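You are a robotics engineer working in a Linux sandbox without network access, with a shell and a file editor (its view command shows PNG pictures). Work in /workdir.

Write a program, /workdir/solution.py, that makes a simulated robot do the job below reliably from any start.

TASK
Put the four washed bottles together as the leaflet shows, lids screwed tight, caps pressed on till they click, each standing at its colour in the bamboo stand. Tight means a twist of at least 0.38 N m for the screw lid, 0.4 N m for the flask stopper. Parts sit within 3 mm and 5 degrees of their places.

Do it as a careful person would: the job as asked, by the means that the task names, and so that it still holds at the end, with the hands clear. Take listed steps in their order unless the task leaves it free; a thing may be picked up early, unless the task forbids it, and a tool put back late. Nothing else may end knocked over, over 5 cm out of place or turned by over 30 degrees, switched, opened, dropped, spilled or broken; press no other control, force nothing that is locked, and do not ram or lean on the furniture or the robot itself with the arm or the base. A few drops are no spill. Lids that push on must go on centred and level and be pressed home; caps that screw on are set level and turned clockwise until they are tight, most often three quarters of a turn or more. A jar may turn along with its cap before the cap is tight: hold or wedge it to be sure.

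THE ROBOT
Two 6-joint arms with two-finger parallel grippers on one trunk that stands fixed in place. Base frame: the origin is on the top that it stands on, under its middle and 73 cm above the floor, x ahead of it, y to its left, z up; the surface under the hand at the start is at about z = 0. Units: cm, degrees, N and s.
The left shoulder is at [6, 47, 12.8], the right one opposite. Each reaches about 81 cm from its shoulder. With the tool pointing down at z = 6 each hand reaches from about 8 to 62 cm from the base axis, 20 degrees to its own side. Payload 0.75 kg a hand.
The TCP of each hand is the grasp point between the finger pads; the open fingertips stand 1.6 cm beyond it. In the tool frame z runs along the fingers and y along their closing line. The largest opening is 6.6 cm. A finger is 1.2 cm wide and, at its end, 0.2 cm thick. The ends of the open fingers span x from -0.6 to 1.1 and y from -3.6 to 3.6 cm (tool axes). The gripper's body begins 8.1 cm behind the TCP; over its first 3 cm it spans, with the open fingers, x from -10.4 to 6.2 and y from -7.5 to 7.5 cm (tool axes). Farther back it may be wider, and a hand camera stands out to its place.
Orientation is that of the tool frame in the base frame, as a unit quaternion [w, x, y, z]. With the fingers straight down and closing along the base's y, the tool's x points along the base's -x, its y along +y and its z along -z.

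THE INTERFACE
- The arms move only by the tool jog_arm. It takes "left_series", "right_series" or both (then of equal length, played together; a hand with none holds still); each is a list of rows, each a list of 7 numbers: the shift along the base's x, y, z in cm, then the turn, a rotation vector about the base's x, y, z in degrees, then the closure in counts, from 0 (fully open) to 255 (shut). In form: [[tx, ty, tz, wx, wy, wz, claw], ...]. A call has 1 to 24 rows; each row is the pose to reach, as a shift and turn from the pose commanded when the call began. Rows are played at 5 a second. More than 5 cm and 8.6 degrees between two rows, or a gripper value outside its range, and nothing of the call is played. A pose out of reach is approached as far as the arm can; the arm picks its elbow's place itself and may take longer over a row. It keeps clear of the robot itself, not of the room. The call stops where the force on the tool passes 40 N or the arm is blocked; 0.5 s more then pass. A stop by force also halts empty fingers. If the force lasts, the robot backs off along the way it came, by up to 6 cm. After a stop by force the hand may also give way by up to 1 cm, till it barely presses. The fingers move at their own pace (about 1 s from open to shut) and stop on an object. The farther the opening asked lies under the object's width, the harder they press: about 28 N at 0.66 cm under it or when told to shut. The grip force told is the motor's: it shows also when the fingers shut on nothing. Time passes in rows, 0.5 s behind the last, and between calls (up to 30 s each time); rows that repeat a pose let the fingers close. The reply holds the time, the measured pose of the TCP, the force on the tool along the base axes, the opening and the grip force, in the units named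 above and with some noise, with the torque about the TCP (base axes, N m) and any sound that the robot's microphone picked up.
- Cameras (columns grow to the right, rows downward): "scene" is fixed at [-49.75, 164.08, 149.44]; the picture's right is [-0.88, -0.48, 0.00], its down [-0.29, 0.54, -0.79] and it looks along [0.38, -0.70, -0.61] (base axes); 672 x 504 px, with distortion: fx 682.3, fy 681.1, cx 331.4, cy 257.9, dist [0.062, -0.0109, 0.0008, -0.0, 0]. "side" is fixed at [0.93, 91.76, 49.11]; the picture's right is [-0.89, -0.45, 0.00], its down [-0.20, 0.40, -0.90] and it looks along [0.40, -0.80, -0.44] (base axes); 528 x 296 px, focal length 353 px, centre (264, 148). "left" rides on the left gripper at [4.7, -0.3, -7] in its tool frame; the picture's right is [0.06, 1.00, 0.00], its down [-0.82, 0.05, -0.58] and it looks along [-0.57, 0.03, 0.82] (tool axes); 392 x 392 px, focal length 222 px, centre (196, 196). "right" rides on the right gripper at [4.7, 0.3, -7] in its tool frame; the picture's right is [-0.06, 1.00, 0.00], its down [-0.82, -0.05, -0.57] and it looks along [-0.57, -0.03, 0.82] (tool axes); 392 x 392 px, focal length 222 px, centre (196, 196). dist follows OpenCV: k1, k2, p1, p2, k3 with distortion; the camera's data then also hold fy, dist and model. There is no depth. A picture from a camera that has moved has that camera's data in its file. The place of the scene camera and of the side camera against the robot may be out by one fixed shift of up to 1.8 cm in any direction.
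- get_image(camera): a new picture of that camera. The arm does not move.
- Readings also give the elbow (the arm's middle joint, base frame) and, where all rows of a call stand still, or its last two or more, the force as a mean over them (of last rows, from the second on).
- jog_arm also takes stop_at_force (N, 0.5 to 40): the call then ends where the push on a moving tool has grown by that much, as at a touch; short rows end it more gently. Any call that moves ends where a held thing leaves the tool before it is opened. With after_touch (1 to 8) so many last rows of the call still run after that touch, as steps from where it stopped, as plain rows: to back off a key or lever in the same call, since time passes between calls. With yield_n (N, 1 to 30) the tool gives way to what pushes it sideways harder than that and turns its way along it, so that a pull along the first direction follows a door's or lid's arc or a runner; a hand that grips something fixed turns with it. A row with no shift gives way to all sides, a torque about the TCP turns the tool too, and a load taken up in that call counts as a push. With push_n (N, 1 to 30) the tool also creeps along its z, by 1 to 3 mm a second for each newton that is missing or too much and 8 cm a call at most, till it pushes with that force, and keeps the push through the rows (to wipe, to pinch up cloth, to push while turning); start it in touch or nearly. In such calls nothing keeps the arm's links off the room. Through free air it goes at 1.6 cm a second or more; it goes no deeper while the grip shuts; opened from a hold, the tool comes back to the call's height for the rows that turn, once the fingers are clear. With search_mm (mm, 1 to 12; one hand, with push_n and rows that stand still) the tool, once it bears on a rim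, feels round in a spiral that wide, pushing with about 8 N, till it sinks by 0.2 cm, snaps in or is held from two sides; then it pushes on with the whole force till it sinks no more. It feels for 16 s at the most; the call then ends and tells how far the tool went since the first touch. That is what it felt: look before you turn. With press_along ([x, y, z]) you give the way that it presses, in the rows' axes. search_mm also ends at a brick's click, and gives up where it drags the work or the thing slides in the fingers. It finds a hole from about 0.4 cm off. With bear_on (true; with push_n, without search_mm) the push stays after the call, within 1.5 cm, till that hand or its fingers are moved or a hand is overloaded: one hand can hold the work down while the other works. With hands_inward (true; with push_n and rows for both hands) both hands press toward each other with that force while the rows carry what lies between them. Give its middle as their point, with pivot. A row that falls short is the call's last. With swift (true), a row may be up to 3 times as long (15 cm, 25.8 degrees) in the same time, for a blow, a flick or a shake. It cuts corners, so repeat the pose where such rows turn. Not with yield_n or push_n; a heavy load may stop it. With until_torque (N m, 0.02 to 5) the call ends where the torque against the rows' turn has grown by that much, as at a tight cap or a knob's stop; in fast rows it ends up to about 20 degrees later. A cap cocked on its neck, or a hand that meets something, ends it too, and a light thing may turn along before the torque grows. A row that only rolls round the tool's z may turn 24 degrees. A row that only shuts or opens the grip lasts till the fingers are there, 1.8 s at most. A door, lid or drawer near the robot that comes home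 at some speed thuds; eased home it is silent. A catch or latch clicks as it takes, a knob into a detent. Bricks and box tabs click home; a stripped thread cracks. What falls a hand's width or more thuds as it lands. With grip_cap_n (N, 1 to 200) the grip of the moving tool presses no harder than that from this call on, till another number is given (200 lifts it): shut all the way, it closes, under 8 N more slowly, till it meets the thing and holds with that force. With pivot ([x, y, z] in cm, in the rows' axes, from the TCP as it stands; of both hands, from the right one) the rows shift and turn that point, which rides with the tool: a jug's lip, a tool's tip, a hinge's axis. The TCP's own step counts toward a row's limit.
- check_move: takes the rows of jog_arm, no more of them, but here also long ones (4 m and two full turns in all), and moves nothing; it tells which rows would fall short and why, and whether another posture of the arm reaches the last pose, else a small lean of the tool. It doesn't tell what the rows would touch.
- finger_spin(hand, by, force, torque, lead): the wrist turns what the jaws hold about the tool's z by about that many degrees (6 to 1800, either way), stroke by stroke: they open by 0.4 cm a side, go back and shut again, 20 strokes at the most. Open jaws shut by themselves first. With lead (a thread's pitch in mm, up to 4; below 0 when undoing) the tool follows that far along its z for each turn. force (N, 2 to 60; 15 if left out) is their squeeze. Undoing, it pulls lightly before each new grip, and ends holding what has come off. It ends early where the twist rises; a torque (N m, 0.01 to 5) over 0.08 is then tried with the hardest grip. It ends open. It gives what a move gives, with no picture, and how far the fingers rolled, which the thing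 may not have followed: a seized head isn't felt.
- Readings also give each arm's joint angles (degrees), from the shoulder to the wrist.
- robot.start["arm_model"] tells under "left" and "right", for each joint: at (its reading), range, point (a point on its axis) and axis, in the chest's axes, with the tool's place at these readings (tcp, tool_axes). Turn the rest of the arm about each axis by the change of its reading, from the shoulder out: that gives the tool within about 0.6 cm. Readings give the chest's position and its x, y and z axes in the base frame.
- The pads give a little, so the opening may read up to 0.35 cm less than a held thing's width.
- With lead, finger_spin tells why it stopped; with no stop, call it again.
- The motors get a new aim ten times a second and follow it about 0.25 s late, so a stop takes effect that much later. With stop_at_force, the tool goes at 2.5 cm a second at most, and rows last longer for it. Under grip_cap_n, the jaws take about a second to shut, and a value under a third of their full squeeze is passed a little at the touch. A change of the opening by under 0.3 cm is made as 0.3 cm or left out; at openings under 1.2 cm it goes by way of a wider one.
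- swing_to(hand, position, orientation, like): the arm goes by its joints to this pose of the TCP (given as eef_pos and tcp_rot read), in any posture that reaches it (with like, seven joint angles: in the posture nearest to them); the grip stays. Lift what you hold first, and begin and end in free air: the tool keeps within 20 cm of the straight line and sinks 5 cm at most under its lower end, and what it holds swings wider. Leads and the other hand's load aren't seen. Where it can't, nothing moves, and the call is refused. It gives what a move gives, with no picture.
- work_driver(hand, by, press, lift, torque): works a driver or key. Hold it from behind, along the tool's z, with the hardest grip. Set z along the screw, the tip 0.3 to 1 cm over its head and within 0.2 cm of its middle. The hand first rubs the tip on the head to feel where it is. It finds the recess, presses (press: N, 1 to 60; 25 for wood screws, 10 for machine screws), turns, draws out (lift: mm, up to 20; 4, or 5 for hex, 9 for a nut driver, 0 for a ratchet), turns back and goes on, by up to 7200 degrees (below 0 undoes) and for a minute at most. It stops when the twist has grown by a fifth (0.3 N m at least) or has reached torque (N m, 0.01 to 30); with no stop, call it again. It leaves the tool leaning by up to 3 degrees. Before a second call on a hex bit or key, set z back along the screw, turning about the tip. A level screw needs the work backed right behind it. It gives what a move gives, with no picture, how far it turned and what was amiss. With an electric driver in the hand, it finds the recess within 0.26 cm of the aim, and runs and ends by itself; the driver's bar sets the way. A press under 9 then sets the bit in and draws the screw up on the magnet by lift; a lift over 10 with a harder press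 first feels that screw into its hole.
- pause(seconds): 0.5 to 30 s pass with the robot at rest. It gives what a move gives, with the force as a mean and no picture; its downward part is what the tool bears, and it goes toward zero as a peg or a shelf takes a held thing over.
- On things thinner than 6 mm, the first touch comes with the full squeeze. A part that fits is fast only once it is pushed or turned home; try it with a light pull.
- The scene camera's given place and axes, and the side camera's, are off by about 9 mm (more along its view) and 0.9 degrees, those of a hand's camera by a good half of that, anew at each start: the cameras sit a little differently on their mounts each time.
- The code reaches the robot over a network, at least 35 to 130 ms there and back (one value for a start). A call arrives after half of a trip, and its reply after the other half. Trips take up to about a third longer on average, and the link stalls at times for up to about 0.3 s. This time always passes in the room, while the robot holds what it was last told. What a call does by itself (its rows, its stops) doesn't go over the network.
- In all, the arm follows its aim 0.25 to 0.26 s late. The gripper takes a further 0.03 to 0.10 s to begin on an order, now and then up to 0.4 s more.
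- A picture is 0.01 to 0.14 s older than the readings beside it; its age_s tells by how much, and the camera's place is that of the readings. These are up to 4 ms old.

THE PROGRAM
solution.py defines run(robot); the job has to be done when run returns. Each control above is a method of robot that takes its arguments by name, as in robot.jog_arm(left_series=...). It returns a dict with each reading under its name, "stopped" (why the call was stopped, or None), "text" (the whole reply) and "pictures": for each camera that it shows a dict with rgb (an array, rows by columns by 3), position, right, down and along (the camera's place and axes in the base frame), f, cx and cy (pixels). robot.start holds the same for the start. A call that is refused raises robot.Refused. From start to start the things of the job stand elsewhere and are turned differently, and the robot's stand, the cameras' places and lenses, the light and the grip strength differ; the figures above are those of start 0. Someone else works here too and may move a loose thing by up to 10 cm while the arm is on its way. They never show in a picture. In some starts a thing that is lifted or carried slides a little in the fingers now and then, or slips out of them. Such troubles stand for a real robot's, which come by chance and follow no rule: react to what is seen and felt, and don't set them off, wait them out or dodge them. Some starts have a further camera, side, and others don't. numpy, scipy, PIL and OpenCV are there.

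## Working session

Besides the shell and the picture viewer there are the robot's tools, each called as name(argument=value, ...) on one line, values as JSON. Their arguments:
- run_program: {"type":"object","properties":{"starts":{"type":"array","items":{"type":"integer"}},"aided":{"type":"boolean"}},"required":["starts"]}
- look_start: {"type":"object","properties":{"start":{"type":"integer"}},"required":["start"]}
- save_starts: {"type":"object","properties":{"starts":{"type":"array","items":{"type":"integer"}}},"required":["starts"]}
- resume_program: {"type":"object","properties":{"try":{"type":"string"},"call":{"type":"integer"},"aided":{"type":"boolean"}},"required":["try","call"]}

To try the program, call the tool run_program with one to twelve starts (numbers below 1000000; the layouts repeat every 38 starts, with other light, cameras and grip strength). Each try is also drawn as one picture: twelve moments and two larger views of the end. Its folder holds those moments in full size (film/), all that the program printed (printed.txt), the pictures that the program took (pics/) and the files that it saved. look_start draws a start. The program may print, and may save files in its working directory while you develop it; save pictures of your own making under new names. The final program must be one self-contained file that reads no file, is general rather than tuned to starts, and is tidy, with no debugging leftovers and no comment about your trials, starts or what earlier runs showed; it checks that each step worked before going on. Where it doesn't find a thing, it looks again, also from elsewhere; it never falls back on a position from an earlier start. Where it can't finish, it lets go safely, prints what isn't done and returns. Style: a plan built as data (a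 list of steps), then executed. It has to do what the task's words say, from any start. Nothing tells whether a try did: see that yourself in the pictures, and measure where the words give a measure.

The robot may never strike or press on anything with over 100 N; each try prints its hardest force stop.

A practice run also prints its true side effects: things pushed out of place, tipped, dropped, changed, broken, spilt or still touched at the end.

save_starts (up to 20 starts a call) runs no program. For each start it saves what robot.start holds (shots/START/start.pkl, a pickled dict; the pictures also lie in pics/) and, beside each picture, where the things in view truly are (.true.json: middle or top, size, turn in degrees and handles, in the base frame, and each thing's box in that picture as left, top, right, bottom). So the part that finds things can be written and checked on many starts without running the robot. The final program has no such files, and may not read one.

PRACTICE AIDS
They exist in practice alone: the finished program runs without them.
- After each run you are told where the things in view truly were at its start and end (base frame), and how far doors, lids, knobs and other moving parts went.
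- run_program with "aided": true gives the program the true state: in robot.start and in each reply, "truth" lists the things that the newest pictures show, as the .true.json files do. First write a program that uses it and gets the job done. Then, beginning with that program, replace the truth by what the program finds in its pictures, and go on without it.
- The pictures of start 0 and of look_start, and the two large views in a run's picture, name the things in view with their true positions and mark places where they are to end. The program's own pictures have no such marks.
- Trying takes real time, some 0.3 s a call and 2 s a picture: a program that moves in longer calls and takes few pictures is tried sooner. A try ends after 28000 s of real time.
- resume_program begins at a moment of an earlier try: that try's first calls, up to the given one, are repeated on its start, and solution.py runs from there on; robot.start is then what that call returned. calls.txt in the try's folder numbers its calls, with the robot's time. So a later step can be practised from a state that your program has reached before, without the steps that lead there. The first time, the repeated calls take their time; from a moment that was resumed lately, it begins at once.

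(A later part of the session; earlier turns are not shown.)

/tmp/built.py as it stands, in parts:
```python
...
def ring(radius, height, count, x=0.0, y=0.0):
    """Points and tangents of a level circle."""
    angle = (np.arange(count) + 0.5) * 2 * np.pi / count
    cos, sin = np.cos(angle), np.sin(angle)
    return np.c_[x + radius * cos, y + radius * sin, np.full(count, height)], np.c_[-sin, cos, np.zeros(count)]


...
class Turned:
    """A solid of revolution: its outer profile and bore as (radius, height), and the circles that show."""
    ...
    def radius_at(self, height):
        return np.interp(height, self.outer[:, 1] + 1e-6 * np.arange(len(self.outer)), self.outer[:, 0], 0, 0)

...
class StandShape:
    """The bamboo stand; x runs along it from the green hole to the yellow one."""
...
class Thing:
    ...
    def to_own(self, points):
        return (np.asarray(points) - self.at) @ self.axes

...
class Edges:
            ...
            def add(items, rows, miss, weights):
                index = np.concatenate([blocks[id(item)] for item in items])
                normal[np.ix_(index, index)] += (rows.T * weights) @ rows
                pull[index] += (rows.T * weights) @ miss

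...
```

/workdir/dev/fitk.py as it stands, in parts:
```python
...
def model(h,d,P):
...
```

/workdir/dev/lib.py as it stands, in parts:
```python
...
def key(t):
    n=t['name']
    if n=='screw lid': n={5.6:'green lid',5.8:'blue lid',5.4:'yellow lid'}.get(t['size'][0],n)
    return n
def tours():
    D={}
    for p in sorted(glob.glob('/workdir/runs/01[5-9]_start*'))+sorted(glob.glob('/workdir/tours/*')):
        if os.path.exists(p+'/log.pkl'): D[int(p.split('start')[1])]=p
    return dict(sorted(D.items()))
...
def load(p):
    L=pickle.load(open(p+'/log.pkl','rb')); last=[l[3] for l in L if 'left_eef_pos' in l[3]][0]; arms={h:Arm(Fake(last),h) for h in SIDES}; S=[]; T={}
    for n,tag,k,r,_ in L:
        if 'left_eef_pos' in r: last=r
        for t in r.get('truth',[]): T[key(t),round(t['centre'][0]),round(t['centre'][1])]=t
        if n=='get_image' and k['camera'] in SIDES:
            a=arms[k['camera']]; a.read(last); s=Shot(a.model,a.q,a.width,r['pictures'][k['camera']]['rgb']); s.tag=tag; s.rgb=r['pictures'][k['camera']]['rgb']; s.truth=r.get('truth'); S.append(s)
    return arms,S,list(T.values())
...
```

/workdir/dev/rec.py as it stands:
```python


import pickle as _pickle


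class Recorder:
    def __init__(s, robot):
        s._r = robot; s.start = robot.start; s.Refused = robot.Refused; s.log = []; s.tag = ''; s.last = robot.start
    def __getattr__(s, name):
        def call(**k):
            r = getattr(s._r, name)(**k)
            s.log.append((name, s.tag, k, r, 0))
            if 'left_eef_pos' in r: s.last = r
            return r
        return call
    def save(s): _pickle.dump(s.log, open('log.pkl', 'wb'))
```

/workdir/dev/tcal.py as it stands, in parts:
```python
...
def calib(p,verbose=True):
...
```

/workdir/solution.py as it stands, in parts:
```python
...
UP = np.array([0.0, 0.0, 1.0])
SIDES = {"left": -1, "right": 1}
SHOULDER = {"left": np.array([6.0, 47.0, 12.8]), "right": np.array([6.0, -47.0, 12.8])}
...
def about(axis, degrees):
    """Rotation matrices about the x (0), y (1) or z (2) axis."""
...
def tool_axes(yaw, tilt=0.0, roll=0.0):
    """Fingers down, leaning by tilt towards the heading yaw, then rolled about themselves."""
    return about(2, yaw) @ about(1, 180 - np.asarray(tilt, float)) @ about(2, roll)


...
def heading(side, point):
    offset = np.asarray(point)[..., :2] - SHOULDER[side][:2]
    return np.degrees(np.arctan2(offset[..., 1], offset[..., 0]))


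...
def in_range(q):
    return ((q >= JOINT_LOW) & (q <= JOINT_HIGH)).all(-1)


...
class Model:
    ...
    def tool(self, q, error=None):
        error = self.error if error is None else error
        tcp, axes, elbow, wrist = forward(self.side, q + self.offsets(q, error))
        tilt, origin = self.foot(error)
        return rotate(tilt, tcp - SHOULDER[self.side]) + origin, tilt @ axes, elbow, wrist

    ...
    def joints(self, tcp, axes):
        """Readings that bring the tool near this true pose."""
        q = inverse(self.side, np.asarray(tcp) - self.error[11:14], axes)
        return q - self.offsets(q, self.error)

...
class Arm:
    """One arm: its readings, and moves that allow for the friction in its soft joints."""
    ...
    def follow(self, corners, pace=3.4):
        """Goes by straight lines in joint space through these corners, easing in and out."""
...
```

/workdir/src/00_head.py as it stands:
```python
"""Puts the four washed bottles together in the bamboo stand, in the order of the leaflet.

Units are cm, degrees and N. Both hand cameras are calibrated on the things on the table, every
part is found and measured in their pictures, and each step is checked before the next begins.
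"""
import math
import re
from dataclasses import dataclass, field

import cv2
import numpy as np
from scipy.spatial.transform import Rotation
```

View /workdir/view/a.png

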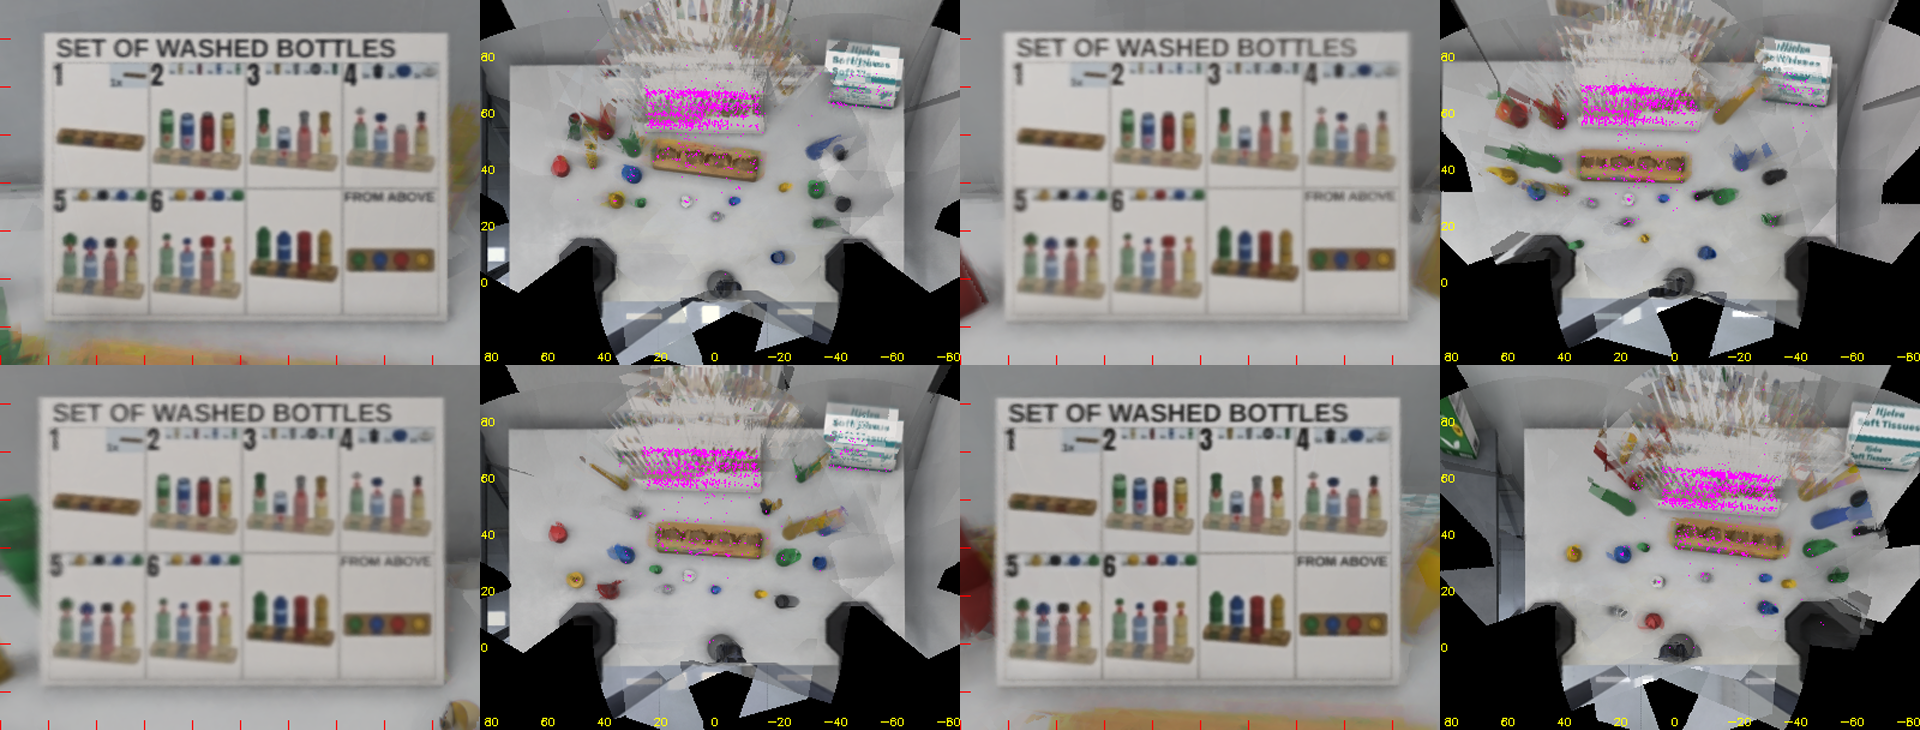

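```bash
cd /workdir; cat > src/50_plan.py <<'EOF'
# --------------------------------------------------------------------------- keeping clear of things

# Balls (x, y, z, radius) in the tool frame that cover one finger, measured from its pad, and the gripper's body.
FINGER = np.array([[.22, .1, 1.2, .55], [.1, .45, .2, .9], [0, .9, -1.5, 1.5], [-.2, 1.4, -4, 2.3], [0, 1.5, -6.6, 2.6]])
BODY = np.array([[0, -5.4, -9.8, 2.6], [0, -2, -9.8, 2.8], [0, 2, -9.8, 2.8], [0, 5.4, -9.8, 2.6], [4.2, 0, -8.9, 2.5],
                 [4, 0, -12, 2.7], [0, 0, -13.5, 4], [0, 0, -17.5, 4.2], [0, 0, -21, 4.6], [-4.5, 0, -12.5, 3],
                 [-8, -2, -12.5, 3], [-8, 2, -12.5, 3], [-8, -2, -15.5, 3], [-8, 2, -15.5, 3]])
# Upright cylinders (x, y, radius, height) of the robot itself: the camera post and the arms' feet.
TRUNK = [(-1, -1.5, 6.5, 70)] + [(6, y, r, h) for y in (-47, 47) for r, h in ((10, 2.5), (6, 16))]


@dataclass
class Hold:
    """A thing in the fingers and its pose in the tool frame."""
    thing: Thing
    at: np.ndarray
    axes: np.ndarray

    @classmethod
    def of(cls, thing, tcp, tool):
        return cls(thing, (thing.at - tcp) @ tool, tool.T @ thing.axes)

    def carry(self, tcp, tool):
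        self.thing.at, self.thing.axes = tcp + tool @ self.at, tool @ self.axes

    def balls(self):
        shape = self.thing.shape
        points = np.vstack([ring(max(shape.radius_at(z) - 0.3, 0), z, 7)[0]
                            for z in np.linspace(0.35, shape.height - 0.35, int(shape.height / 3) + 2)])
        return np.c_[points @ self.axes.T + self.at, np.full(len(points), 0.35)]


def outside(*gaps):
    """Distance from a convex body, given how far a point lies beyond each of its faces."""
    gaps = np.stack(np.broadcast_arrays(*gaps))
    return np.linalg.norm(np.maximum(gaps, 0), axis=0) + np.minimum(gaps.max(0), 0)


def arm_balls(model, q, width, hold=None):
    """Centres (poses x balls x 3) and radii of the balls that cover an arm; the last seven are its links."""
    fingers = [FINGER * [1, way, 1, 1] + [0, way * width / 2, 0, 0] for way in (-1, 1)]
    balls = np.vstack(fingers + [BODY] + ([hold.balls()] if hold else []))
    tcp, axes, elbow, wrist = model.tool(np.atleast_2d(q))
    links = [wrist + (elbow - wrist) * part for part in (0.2, 0.4, 0.6, 0.8, 1)]
    links += [elbow + (SHOULDER[model.side] - elbow) * part for part in (0.25, 0.5)]
    centres = np.concatenate([balls[:, :3] @ np.swapaxes(axes, 1, 2) + tcp[:, None], np.stack(links, 1)], 1)
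    return centres, np.r_[balls[:, 3], np.full(7, 4.5)]


class Room:
    """What stands on the table, and ways for an arm between it all."""

    def __init__(self, arms, things):
        self.arms, self.things = arms, things
        self.leaflet = None  # the middle of its lower edge, and its axes with x pointing behind it
        self.clutter = []  # upright cylinders round whatever else was seen
        self.span = (-57.0, 57.0)
        self.rng = np.random.default_rng(1)

    def standing(self):
        held = [arm.held.thing for arm in self.arms if arm.held]
        return [thing for thing in self.things if thing.at is not None and thing not in held]

    def behind_leaflet(self, points):
        if self.leaflet is None:
            return np.full(points.shape[:-1], 99.0)
        depth, along, height = np.moveaxis((points - self.leaflet[0]) @ self.leaflet[1], -1, 0)
        return outside(np.abs(along) - 21.5, np.maximum(height * 0.5 - depth * 0.866, height - 27), depth - 24)

    def distance(self, points, ignore=()):
        """From points to the nearest thing on the table."""
        nearest = self.behind_leaflet(points)
        low, high = points.reshape(-1, 3).min(0) - 6, points.reshape(-1, 3).max(0) + 6
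        for thing in self.standing():
            shape = thing.shape
            if thing in ignore or np.linalg.norm(np.clip(thing.at, low, high) - thing.at) > shape.radius + shape.height:
                continue
            x, y, z = np.moveaxis(thing.to_own(points), -1, 0)
            level = np.abs(z - shape.height / 2) - shape.height / 2
            if isinstance(shape, StandShape):
                nearest = np.minimum(nearest, outside(np.abs(x) - shape.HALF[0], np.abs(y) - shape.HALF[1], level))
            else:
                nearest = np.minimum(nearest, outside(np.hypot(x, y) - shape.radius, level))
        return np.minimum(nearest, self.from_posts(points, self.clutter))

    @staticmethod
    def from_posts(points, posts):
        if not len(posts):
            return np.full(points.shape[:-1], 99.0)
        x, y, radius, height = np.transpose(posts)
        points = points[..., None]
        return outside(np.hypot(points[..., 0, :] - x, points[..., 1, :] - y) - radius, points[..., 2, :] - height).min(-1)

    def clearance(self, arm, q, width=None, hold=None, ignore=(), floor=0.0):
        """For each pose, the least gap between the arm (with what it holds) and anything else."""
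        centres, radii = arm_balls(arm.model, q, arm.width if width is None else width, hold)
        gaps = self.distance(centres, [*ignore, hold.thing] if hold else ignore)
        gaps = np.min([gaps, centres[..., 2] - floor, 81 - centres[..., 0],
                       centres[..., 1] - self.span[0] + 5, self.span[1] + 5 - centres[..., 1]], 0)
        gaps[:, :-7] = np.minimum(gaps[:, :-7], self.from_posts(centres[:, :-7], TRUNK))
        gaps = (gaps - radii).min(1)
        for other in self.arms:
            if other is not arm:
                theirs, sizes = arm_balls(other.model, other.q, other.width, other.held)
                if np.abs(centres[..., 1] - theirs[0, :, 1].mean()).min() < 35:
                    apart = np.linalg.norm(centres[:, :, None] - theirs[0], axis=-1) - radii[:, None] - sizes
                    gaps = np.minimum(gaps, apart.min((1, 2)) - 1)
        return gaps

    def waypoints(self, arm, start, goal):
        """Poses that a way from start to goal may lead through: near its ends, and all over the table."""
        tcp, axes = arm.model.tool(np.array([start, goal]))[:2]
        rng, count, side = self.rng, 260, arm.side
        end = rng.integers(2, size=count)
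        near = np.arange(count) < count * 0.55
        offsets = rng.normal(size=(count, 3)) * rng.uniform(0, 9, (count, 1))
        offsets[:, 2] = rng.uniform(0, 22, count)
        offsets[:24, :2] = 0
        between = tcp[0] + (tcp[1] - tcp[0]) * rng.random((count, 1)) + rng.normal(size=(count, 3)) * 12
        between[:, 2] = rng.uniform(tcp[:, 2].min(), 38, count)
        points = np.where(near[:, None], tcp[end] + offsets, between)
        swing = about(2, heading(side, points) - heading(side, tcp)[end])
        tools = swing @ axes[end]
        if not arm.held:
            tools[~near] = tool_axes(heading(side, points[~near]), rng.uniform(0, 30, (~near).sum()))
        q = arm.model.joints(points, tools)
        return q[in_range(q)]

    def route(self, arm, goal, margin=1.8):
        """Corners of a way in joint space from where the arm is to goal, or None."""
        start, hold = arm.q, arm.held
        ends = arm.model.tool(np.array([start, goal]))[0]
        slack = self.clearance(arm, np.array([start, goal]), hold=hold) - 0.15

        def is_clear(q):
            tcp, axes = arm.model.tool(q)[:2]
            needed = (slack + 0.3 * np.linalg.norm(tcp[:, None] - ends, axis=-1)).min(1).clip(None, margin)
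            upright = (axes @ hold.axes)[:, 2, 2] > upright_enough if hold else True
            return (self.clearance(arm, q, hold=hold) >= needed) & upright

        def length(a, b):
            lever = np.array([0.8, 0.8, 0.6, 0.3, 0.35, 0.15])
            return np.linalg.norm((a - b) * lever, axis=-1)

        def passable(a, b):
            return is_clear(np.linspace(a, b, int(length(a, b) / 2) + 3)[1:-1]).all()

        if hold:
            upright_enough = min(0.975, (arm.model.tool(np.array([start, goal]))[1] @ hold.axes)[:, 2, 2].min() - 0.01)
        if passable(start, goal):
            return [goal]
        nodes = self.waypoints(arm, start, goal)
        nodes = np.vstack([start, goal, nodes[is_clear(nodes)]])
        costs, passed = length(nodes[:, None], nodes) + 4, set()
        costs[0, 1] = costs[1, 0] = np.inf
        for _ in range(400):
            before = dijkstra(costs, indices=0, return_predecessors=True)[1]
            if before[1] < 0:
                return None
            way = [1]
            while way[0]:
                way.insert(0, before[way[0]])
            for a, b in sorted(zip(way, way[1:]), key=min):
                if (a, b) not in passed and not passable(nodes[a], nodes[b]):
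                    costs[a, b] = costs[b, a] = np.inf
                    break
                passed.add((a, b))
            else:
                return list(nodes[way[1:]])
        return None


EOF
sed -i 's/^from scipy.spatial.transform import Rotation/from scipy.sparse.csgraph import dijkstra\nfrom scipy.spatial.transform import Rotation/' src/00_head.py
cat > /tmp/e.py <<'EOF'
def run(robot):
    import pickle,time
    robot=Recorder(robot); arms=[Arm(robot,s) for s in SIDES]; D=pickle.load(open('/workdir/dev/w2.pkl','rb'))
    things=[Thing('stand','wood',StandShape(),*D['stand'])]
    for n,(x,y,d,h) in D['parts'].items(): things.append(Thing(n,'',Turned([(d/2,0),(d/2,h)]),np.array([x,y,0.])))
    room=Room(arms,things); room.leaflet=(np.array([54.67,6.76,0]),about(2,-1.8)); room.span=(-57,68)
    for a in arms: a.model.error=D[a.side]
    def go(a,q):
        t=time.time(); w=room.route(a,q); print(len(w) if w else None,round(time.time()-t,2),end='; ')
        if w and not a.follow(w): print('STOP',a.stopped)
        return w
    park={a.side:a.model.joints(SHOULDER[a.side]*[1,1,0]+[18,0,33],tool_axes(0)) for a in arms}
    try:
        for a in arms: go(a,park[a.side])
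        for a in arms:
            for t in things[1:]:
                if (t.at[1]>0)!=(a.side=='left'): continue
                H=t.shape.height; hd=heading(a.side,t.at); print('\n',t.name,end=' ')
                views=[((55,50,45,40,35),H*.5 if H<10 else H-3,25,11.5 if H<6 else 13),((0,10,20,30),H,15,12)]+([((45,35),H*.4,15,22)] if H>10 else [])
                for tilts,z,off,dist in views:
                    C=[]
                    for tilt in tilts:
                        for dy in (0,-20,20,-40,40,-60,60):
                            for more in (0,2,4,7):
                                axes=tool_axes(hd+dy,tilt); tcp=t.at+[0,0,z]-axes@about(1,-off)@UP*(dist+more)-axes@a.model.lens
                                C.append((abs(dy)*.1+abs(tilt-tilts[0])*.5+more*2,a.model.joints(tcp,axes)))
                    C=[c for c in sorted(C,key=lambda c:c[0]) if in_range(c[1]) and c[1][2]>30]
                    C=[c for c,g in zip(C,room.clearance(a,np.array([c[1] for c in C]),floor=-.3)) if g>1.0] if C else []
                    if C and go(a,C[0][1]): robot.tag=t.name; robot.get_image(camera=a.side)
                    else: print('none',end=' ')
            go(a,park[a.side])
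    finally: robot.save()
EOF
cat > /tmp/a.py <<'EOF'
import sys; sys.path.insert(0,'dev')
from tcal import *
arms,S,T,stand,good=calib(tours()[2]); D={h:arms[h].model.error for h in SIDES}; D['stand']=(stand.at,stand.axes); P={}
for t in T:
    if 'stand' not in t['name']: P[key(t)+(' g' if t['centre'][1]>10 else ' b')*(key(t)=='spout cap')]=(*t['centre'][:2],t['size'][0],t['size'][2])
P.update({'cup':(41,56,5.8,3.2),'yellow lid':(24.5,49.5,5.4,4.5),'yellow cap':(19,-15.5,3.1,1.9),'stopper':(17,-23,5,2.9)})
D['parts']=P; pickle.dump(D,open('dev/w2.pkl','wb')); print(P)
EOF
python3 /tmp/a.py; cat src/*.py dev/rec.py /tmp/e.py > solution.py
```

```text
s/015_start2 [284, 292, 288, 278, 286, 263, 290, 293, 158, 286, 283, 286, 284, 267, 288] stray [ 0.80  1.70] [ 0.50  1.40] err [-0.12 -0.04] 0.3 2.0 s
{'infuser bottle': (67.8, 33.7, 5.6, 16.0), 'fruit basket': (59.9, -28.4, 4.7, 9.7), 'pip sieve': (25.5, 11.2, 4.2, 2.5), 'mixer bottle': (42.1, -36.3, 5.8, 15.0), 'wire mixing ball': (20.8, 18.7, 3.8, 3.6), 'strainer': (29.5, -34.8, 4.9, 2.6), 'tea flask': (20.1, 38.6, 5.8, 16.5), 'tea basket': (47.2, 29.3, 4.1, 7.2), 'filter bottle': (40.5, -24.2, 5.4, 17.0), 'filter holder': (57.4, 33.9, 4.5, 8.2), 'carbon filter': (48.2, -16.1, 3.8, 5.2), 'green lid': (31.5, -22.2, 5.6, 4.6), 'spout cap g': (27.8, 22.3, 3.1, 1.9), 'blue lid': (32.8, 33.2, 5.8, 4.4), 'spout cap b': (20.6, 2.1, 3.1, 1.9), 'cup': (41, 56, 5.8, 3.2), 'yellow lid': (24.5, 49.5, 5.4, 4.5), 'yellow cap': (19, -15.5, 3.1, 1.9), 'stopper': (17, -23, 5, 2.9)}
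```

run_program(starts=[2], aided=true)

```text
start 2: the program ran to its end; ended at 192 s after 88 calls; force stops 0; side effects: none; picture: runs/017_start2/film.png
truly, at the start (base frame, cm): bamboo bottle stand middle [37.2, 3.9, 1.7], turned -94.0 degrees; infuser bottle middle [67.8, 33.7, 8.0], turned -96.0 degrees; fruit basket middle [59.9, -28.4, 4.9], turned 108.0 degrees; pip sieve middle [25.5, 11.2, 1.3], turned 95.0 degrees; mixer bottle middle [42.1, -36.3, 7.5], turned -22.0 degrees; wire mixing ball middle [20.8, 18.7, 1.8], turned 79.0 degrees; strainer middle [29.5, -34.8, 1.3], turned 176.0 degrees; tea flask middle [20.1, 38.6, 8.3], turned -157.0 degrees; tea basket middle [47.2, 29.3, 3.6], turned -90.0 degrees; filter bottle middle [40.5, -24.2, 8.5], turned -94.0 degrees; filter holder middle [57.4, 33.9, 4.1], turned 173.0 degrees; carbon filter middle [48.2, -16.1, 2.6], turned 34.0 degrees; screw lid middle [31.5, -22.2, 2.3], turned 77.0 degrees; spout cap middle [27.8, 22.3, 1.0], turned -107.0 degrees; screw lid middle [32.8, 33.2, 2.2], turned -87.0 degrees; spout cap middle [20.6, 2.1, 1.0], turned 46.0 degrees
truly, at the end (base frame, cm): bamboo bottle stand middle [37.2, 3.9, 1.7], turned -94.0 degrees; infuser bottle middle [67.8, 33.7, 8.0], turned -96.0 degrees; fruit basket middle [59.9, -28.4, 4.9], turned 108.0 degrees; pip sieve middle [25.5, 11.2, 1.3], turned 95.0 degrees; mixer bottle middle [42.1, -36.3, 7.5], turned -22.0 degrees; wire mixing ball middle [20.8, 18.7, 1.8], turned 79.0 degrees; strainer middle [29.5, -34.8, 1.3], turned 176.0 degrees; tea flask middle [20.1, 38.6, 8.3], turned -157.0 degrees; tea basket middle [47.2, 29.3, 3.6], turned -90.0 degrees; filter bottle middle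 [40.5, -24.2, 8.5], turned -94.0 degrees; filter holder middle [57.4, 33.9, 4.1], turned 173.0 degrees; carbon filter middle [48.2, -16.1, 2.6], turned 34.0 degrees; screw lid middle [31.5, -22.2, 2.3], turned 77.0 degrees; spout cap middle [27.8, 22.3, 1.0], turned -107.0 degrees; screw lid middle [32.8, 33.2, 2.2], turned -87.0 degrees; spout cap middle [20.6, 2.1, 1.0], turned 46.0 degrees
1 0.0; 1 0.0; 
 infuser bottle 1 0.0; 2 0.09; 2 0.01; 
 pip sieve 2 0.07; 2 0.06; 
 wire mixing ball None 1.14; none 1 0.0; 
 tea flask 2 0.41; 2 0.06; 2 0.03; 
 tea basket 2 0.06; 3 0.85; 
 filter holder None 0.96; none 1 0.0; 
 spout cap g 2 0.09; 2 0.05; 
 blue lid 3 0.51; 2 0.14; 
 spout cap b 2 0.07; 3 0.14; 
 cup 4 0.6; 4 0.37; 
 yellow lid None 0.52; none 1 0.0; 1 0.0; 
 fruit basket 2 0.21; 3 0.12; 
 mixer bottle 2 0.34; 2 0.12; 1 0.0; 
 strainer 2 0.1; 3 0.12; 
 filter bottle 2 0.12; 2 0.14; 1 0.0; 
 carbon filter 3 0.43; 2 0.04; 
 green lid 4 0.66; 3 0.13; 
 yellow cap 3 0.09; 3 0.12; 
 stopper 2 0.06; 2 0.07; 1 0.0;
```

```bash
cd /workdir; ls; ls src dev runs; wc -l src/*.py dev/*.py
```

```text
dev
pics
runs
shots
solution.py
src
start0
view
dev:
base.py
cal1.pkl
cal2.pkl
cal2.py
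data.py
fing.py
fitk.py
harness.py
lib.py
montage.py
plot.py
rec.py
show.py
tcal.py
tleaf.py
tour.py
vis0.py
w2.pkl

runs:
003_start2
004_start2
005_start12
005_start2
006_start22
006_start7
007_start7
008_start2
009_start2
010_start2
011_start2
012_start2
013_start12
013_start2
014_start2
015_start0
015_start2
016_start1
016_start10
016_start11
016_start12
016_start13
016_start3
016_start4
016_start5
016_start6
016_start7
016_start8
016_start9
017_start2

src:
00_head.py
10_kin.py
20_things.py
30_see.py
40_arm.py
50_plan.py
   15 src/00_head.py
  165 src/10_kin.py
  115 src/20_things.py
  353 src/30_see.py
  123 src/40_arm.py
  172 src/50_plan.py
   71 dev/base.py
   18 dev/cal2.py
   17 dev/data.py
   61 dev/fing.py
   41 dev/fitk.py
   71 dev/harness.py
   31 dev/lib.py
   14 dev/montage.py
   12 dev/plot.py
   16 dev/rec.py
    7 dev/show.py
   19 dev/tcal.py
   39 dev/tleaf.py
   28 dev/tour.py
   84 dev/vis0.py
 1472 total
```

```bash
cd /workdir; cat src/00_head.py src/10_kin.py src/20_things.py
```

```text
"""Puts the four washed bottles together in the bamboo stand, in the order of the leaflet.

Units are cm, degrees and N. Both hand cameras are calibrated on the things on the table, every
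part is found and measured in their pictures, and each step is checked before the next begins.
"""
import math
import re
from dataclasses import dataclass, field

import cv2
import numpy as np
from scipy.sparse.csgraph import dijkstra
from scipy.spatial.transform import Rotation


# --------------------------------------------------------------------------- geometry

UP = np.array([0.0, 0.0, 1.0])
SIDES = {"left": -1, "right": 1}
SHOULDER = {"left": np.array([6.0, 47.0, 12.8]), "right": np.array([6.0, -47.0, 12.8])}
UPPER_ARM, UPPER_BEND, FOREARM, HAND = math.hypot(30, 6), math.degrees(math.atan2(6, 30)), 30.0, 19.97
JOINT_LOW = np.array([-170.0, -100.0, 22.0, -100.0, -100.0, -165.0])
JOINT_HIGH = np.array([170.0, 69.0, 174.0, 100.0, 122.0, 165.0])
OPEN = 6.6
TIP = np.array([0.22, 0.0, 1.3])  # the point between the pads that does the gripping, tool frame


def unit(v):
    return v / np.maximum(np.linalg.norm(v, axis=-1, keepdims=True), 1e-12)


def spin(vector):
    """Rotation matrices of rotation vectors in degrees."""
    return Rotation.from_rotvec(np.asarray(vector, float), degrees=True).as_matrix()


def spin_of(matrix):
    return Rotation.from_matrix(matrix).as_rotvec(degrees=True)


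def about(axis, degrees):
    """Rotation matrices about the x (0), y (1) or z (2) axis."""
    angle = np.radians(degrees)
    i, j = (axis + 1) % 3, (axis + 2) % 3
    matrix = np.zeros(np.shape(angle) + (3, 3))
    matrix[..., axis, axis] = 1
    matrix[..., i, i] = matrix[..., j, j] = np.cos(angle)
    matrix[..., j, i] = np.sin(angle)
    matrix[..., i, j] = -np.sin(angle)
    return matrix


def rotate(matrix, vector):
    return np.einsum("...ij,...j->...i", matrix, vector)


def tool_axes(yaw, tilt=0.0, roll=0.0):
    """Fingers down, leaning by tilt towards the heading yaw, then rolled about themselves."""
    return about(2, yaw) @ about(1, 180 - np.asarray(tilt, float)) @ about(2, roll)


def lean(axes):
    """Degrees between a frame's z and the vertical."""
    return math.degrees(math.acos(min(1.0, abs(axes[2, 2]))))


def heading(side, point):
    offset = np.asarray(point)[..., :2] - SHOULDER[side][:2]
    return np.degrees(np.arctan2(offset[..., 1], offset[..., 0]))


def forward(side, q):
    """TCP, tool axes, elbow and wrist of the ideal arm."""
    q, sign = np.asarray(q, float), SIDES[side]
    axes = about(2, sign * q[..., 0])
    elbow = SHOULDER[side] + (axes @ about(1, q[..., 1] + UPPER_BEND))[..., 2] * UPPER_ARM
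    axes = axes @ about(1, q[..., 1] + q[..., 2])
    wrist = elbow + axes[..., 2] * FOREARM
    axes = axes @ about(2, sign * q[..., 3]) @ about(1, q[..., 4]) @ about(2, sign * q[..., 5])
    return wrist + axes[..., 2] * HAND, axes, elbow, wrist


def inverse(side, tcp, axes):
    """Joints of the ideal arm with the forearm rolled least; NaN where out of reach."""
    sign = SIDES[side]
    wrist = np.asarray(tcp) - axes[..., 2] * HAND - SHOULDER[side]
    cosine = ((wrist ** 2).sum(-1) - UPPER_ARM ** 2 - FOREARM ** 2) / (2 * UPPER_ARM * FOREARM)
    bend = np.arccos(np.clip(cosine, -1, 1))
    swing = np.degrees(np.arctan2(wrist[..., 1], wrist[..., 0]))
    lift = np.degrees(np.arctan2(np.hypot(wrist[..., 0], wrist[..., 1]), wrist[..., 2])
                      - np.arctan2(FOREARM * np.sin(bend), UPPER_ARM + FOREARM * np.cos(bend)))
    bend = np.degrees(bend)
    rest = np.swapaxes(about(2, swing) @ about(1, lift + bend), -1, -2) @ axes
    way = np.where(rest[..., 0, 2] < 0, -1.0, 1.0)
    q = np.stack([sign * swing, lift - UPPER_BEND, bend + UPPER_BEND,
                  sign * np.degrees(np.arctan2(way * rest[..., 1, 2], way * rest[..., 0, 2])),
                  way * np.degrees(np.arccos(np.clip(rest[..., 2, 2], -1, 1))),
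                  sign * np.degrees(np.arctan2(way * rest[..., 2, 1], -way * rest[..., 2, 0]))], -1)
    return np.where((np.abs(cosine) < 1)[..., None], q, np.nan)


def in_range(q):
    return ((q >= JOINT_LOW) & (q <= JOINT_HIGH)).all(-1)


def slopes(pose_of, x, step=0.01):
    """A pose (point, axes) and its 6 x n derivative (cm, degrees) by the vector x."""
    points, axes = pose_of(x + np.vstack([np.zeros(len(x)), step * np.eye(len(x))]))[:2]
    change = np.hstack([points[1:] - points[0], spin_of(axes[1:] @ axes[0].T)])
    return points[0], axes[0], change.T / step


def difference(point, axes, from_point, from_axes):
    return np.r_[point - from_point, spin_of(axes @ from_axes.T)]


class Model:
    """Where one arm's tool and camera truly are, given its joint readings.

    The errors are: six joint offsets, three sags under gravity, the tilt and shift of the arm's
    foot, and the shift and turn of the camera on its mount.
    """
    SPREAD = np.array([1.5, 1.5, 1.5, 3, 3, 3, .4, .4, .4, .25, .25, .2, .2, .2, .35, .35, .5, .35, .35, .35])

    def __init__(self, side):
        self.side = side
        self.error = np.zeros(20)
        self.prior, self.prior_weight = np.zeros(20), np.diag(self.SPREAD ** -2.0)
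        mirror = -SIDES[side]
        self.lens = np.array([4.72, -0.285 * mirror, -7.03])
        self.lens_axes = Rotation.from_matrix(np.array([[.0605 * mirror, .998, 0], [-.8165, .0495 * mirror, -.575],
                                                        [-.574, .035 * mirror, .818]]).T).as_matrix()

    def offsets(self, q, error):
        forearm = np.sin(np.radians(q[..., 1] + q[..., 2]))
        upper = np.sin(np.radians(q[..., 1] + UPPER_BEND))
        hand = np.sin(np.radians(q[..., 1] + q[..., 2] + q[..., 4]))
        nil = np.zeros_like(hand * error[..., 0])
        return error[..., :6] + np.stack([nil, error[..., 6] * (upper + 0.6 * forearm - 1),
                                          error[..., 7] * (forearm + 0.4 * hand - 1), nil,
                                          error[..., 8] * hand, nil], -1)

    def foot(self, error):
        return about(0, error[..., 9]) @ about(1, error[..., 10]), SHOULDER[self.side] + error[..., 11:14]

    def tool(self, q, error=None):
        error = self.error if error is None else error
        tcp, axes, elbow, wrist = forward(self.side, q + self.offsets(q, error))
        tilt, origin = self.foot(error)
        return rotate(tilt, tcp - SHOULDER[self.side]) + origin, tilt @ axes, elbow, wrist

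    def mount(self, error=None):
        error = self.error if error is None else error
        return self.lens + error[..., 14:17], spin(error[..., 17:20]) @ self.lens_axes

    def camera(self, q, error=None):
        tcp, axes = self.tool(q, error)[:2]
        lens, lens_axes = self.mount(error)
        return tcp + rotate(axes, lens), axes @ lens_axes

    def joints(self, tcp, axes):
        """Readings that bring the tool near this true pose."""
        q = inverse(self.side, np.asarray(tcp) - self.error[11:14], axes)
        return q - self.offsets(q, self.error)

    def refine(self, q, point, goal, axes, yaw_weight=0.05):
        """Readings near q that put a point of the tool frame at goal, with these tool axes."""
        def pose_of(joints):
            tcp, tool = self.tool(joints)[:2]
            return tcp + tool @ point, tool

        weight = np.array([10, 10, 10, 1, 1, yaw_weight])
        for _ in range(6):
            at, tool, slope = slopes(pose_of, q)
            slope, miss = slope * weight[:, None], difference(goal, axes, at, tool) * weight
            step = np.linalg.solve(slope.T @ slope + 0.001 * np.eye(6), slope.T @ miss)
            q = q + step * min(1, 10 / max(np.abs(step).max(), 1e-9))
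            if np.abs(step).max() < 0.02:
                break
        return q
# --------------------------------------------------------------------------- the things and their shapes

def ring(radius, height, count, x=0.0, y=0.0):
    """Points and tangents of a level circle."""
    angle = (np.arange(count) + 0.5) * 2 * np.pi / count
    cos, sin = np.cos(angle), np.sin(angle)
    return np.c_[x + radius * cos, y + radius * sin, np.full(count, height)], np.c_[-sin, cos, np.zeros(count)]


def stroke(a, b, count, margin=0.15):
    """Points and tangents of a straight edge."""
    a, b = np.array(a, float), np.array(b, float)
    return a + (b - a) * np.linspace(margin, 1 - margin, count)[:, None], np.tile(unit(b - a), (count, 1))


def joined(edges):
    return np.vstack([edge[0] for edge in edges]), np.vstack([edge[1] for edge in edges])


class Turned:
    """A solid of revolution: its outer profile and bore as (radius, height), and the circles that show."""

    def __init__(self, outer, bore=(), rings=(), see_through=False):
        self.outer, self.bore, self.see_through = np.array(outer, float), np.array(bore, float), see_through
        self.rings = list(rings)
        self.radius, self.height = self.outer.max(0)

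    def radius_at(self, height):
        return np.interp(height, self.outer[:, 1] + 1e-6 * np.arange(len(self.outer)), self.outer[:, 0], 0, 0)

    def outline(self, eye, spacing):
        edges = [ring(r, z, int(np.clip(2 * np.pi * r / spacing, 10, 56))) for r, z in self.rings]
        bearing, away = math.atan2(eye[1], eye[0]), math.hypot(eye[0], eye[1])
        for (r0, z0), (r1, z1) in zip(self.outer, self.outer[1:]):
            if z1 - z0 > max(0.45, 0.7 * abs(r1 - r0)):
                cosine = (r0 + (r1 - r0) / (z1 - z0) * (eye[2] - z0)) / max(away, 1e-6)
                count = int(np.clip((z1 - z0) * away / np.linalg.norm(eye - [0, 0, z0]) / spacing, 1, 14))
                for angle in bearing + np.array([-1, 1]) * math.acos(cosine) if abs(cosine) < 0.97 else ():
                    cos, sin = math.cos(angle), math.sin(angle)
                    edges.append(stroke([r0 * cos, r0 * sin, z0], [r1 * cos, r1 * sin, z1], count, 0.5 / count))
        return joined(edges)

    def hides(self, points, eye, margin):
        """Whether the solid, grown by margin, lies between these points and the eye."""
        ray = eye - points
        square = np.maximum((ray[:, :2] ** 2).sum(1), 1e-9)
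        middle = -(points[:, :2] * ray[:, :2]).sum(1) / square
        half = np.sqrt(np.maximum(middle ** 2 - ((points[:, :2] ** 2).sum(1) - (self.radius + abs(margin)) ** 2) / square, 0))
        rise = np.where(np.abs(ray[:, 2]) < 1e-6, 1e-6, ray[:, 2])
        ends = np.sort(np.c_[(-margin - points[:, 2]) / rise, (self.height + margin - points[:, 2]) / rise], 1)
        first = np.maximum(np.maximum(middle - half, ends[:, 0]), 0)
        last = np.minimum(np.minimum(middle + half, ends[:, 1]), 1)
        probe = points[:, None] + np.linspace(first, last, 26).T[:, 1:-1, None] * ray[:, None]
        radius, height = np.hypot(probe[..., 0], probe[..., 1]), np.clip(probe[..., 2], 1e-3, self.height - 1e-3)
        solid = radius < np.minimum(self.radius_at(height - 0.02 * (margin < 0)), self.radius_at(height)) + margin
        if len(self.bore) and margin < 0:
            solid &= radius > np.interp(height, self.bore[:, 1], self.bore[:, 0], -1) - margin
        return solid.any(1) & (last > first)


class StandShape:
    """The bamboo stand; x runs along it from the green hole to the yellow one."""
    HALF = np.array([18.5, 4.7])
    radius, height, see_through = 19.1, 3.4, False
    FLOOR, MARK_Y = 0.8, -3.745
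    HOLES = {"green": (-13.5, 2.915), "blue": (-4.5, 3.015), "red": (4.5, 3.015), "yellow": (13.5, 2.815)}

    def hole(self, colour):
        return np.array([self.HOLES[colour][0], 0.31, self.FLOOR])

    def outline(self, eye, spacing):
        (length, width), top, edges = self.HALF, self.height, []
        for x, radius in self.HOLES.values():
            edges.append(ring(radius, top, 36, x, 0.31))
            points, tangents = ring(radius, 0.87, 22, x, 0.31)
            mouth = points + (eye - points) * (top - 0.87) / max(eye[2] - 0.87, 3)
            seen = np.hypot(mouth[:, 0] - x, mouth[:, 1] - 0.31) < radius - 0.5
            edges.append((points[seen], tangents[seen]))
            for way in (-1, 1):
                y = self.MARK_Y + 0.54 * way
                edges.append(stroke((x - 2.195, y, top), (x + 2.195, y, top), 5))
                edges.append(stroke((x + 2.195 * way, -4.285, top), (x + 2.195 * way, -3.205, top), 2, 0.35))
        for way in (-1, 1):
            edges.append(stroke((-length, way * width, top), (length, way * width, top), 26, 0.06))
            edges.append(stroke((way * length, -width, top), (way * length, width, top), 8, 0.2))
        return joined(edges)

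    def hides(self, points, eye, margin):
        if margin < 0:
            return np.zeros(len(points), bool)
        part = np.clip((self.height + margin - points[:, 2]) / np.maximum(eye[2] - points[:, 2], 1e-3), 0, 1)
        probe = points[:, None] + (part[:, None] * np.linspace(0, 1, 6))[..., None] * (eye - points)[:, None]
        return (np.abs(probe[..., :2]) < self.HALF + margin).all(-1).any(1) & (part > 0)


@dataclass(eq=False)
class Thing:
    name: str
    colour: str
    shape: object
    at: np.ndarray = None  # the middle of its foot; None until it is found
    axes: np.ndarray = field(default_factory=lambda: np.eye(3))

    def to_world(self, points):
        return np.asarray(points) @ self.axes.T + self.at

    def to_own(self, points):
        return (np.asarray(points) - self.at) @ self.axes

    def shift(self, step, pivot):
        """Moves it by a shift and a turn (six numbers) about pivot."""
        turn = spin(step[3:])
        self.at, self.axes = pivot + turn @ (self.at - pivot) + step[:3], turn @ self.axes
```

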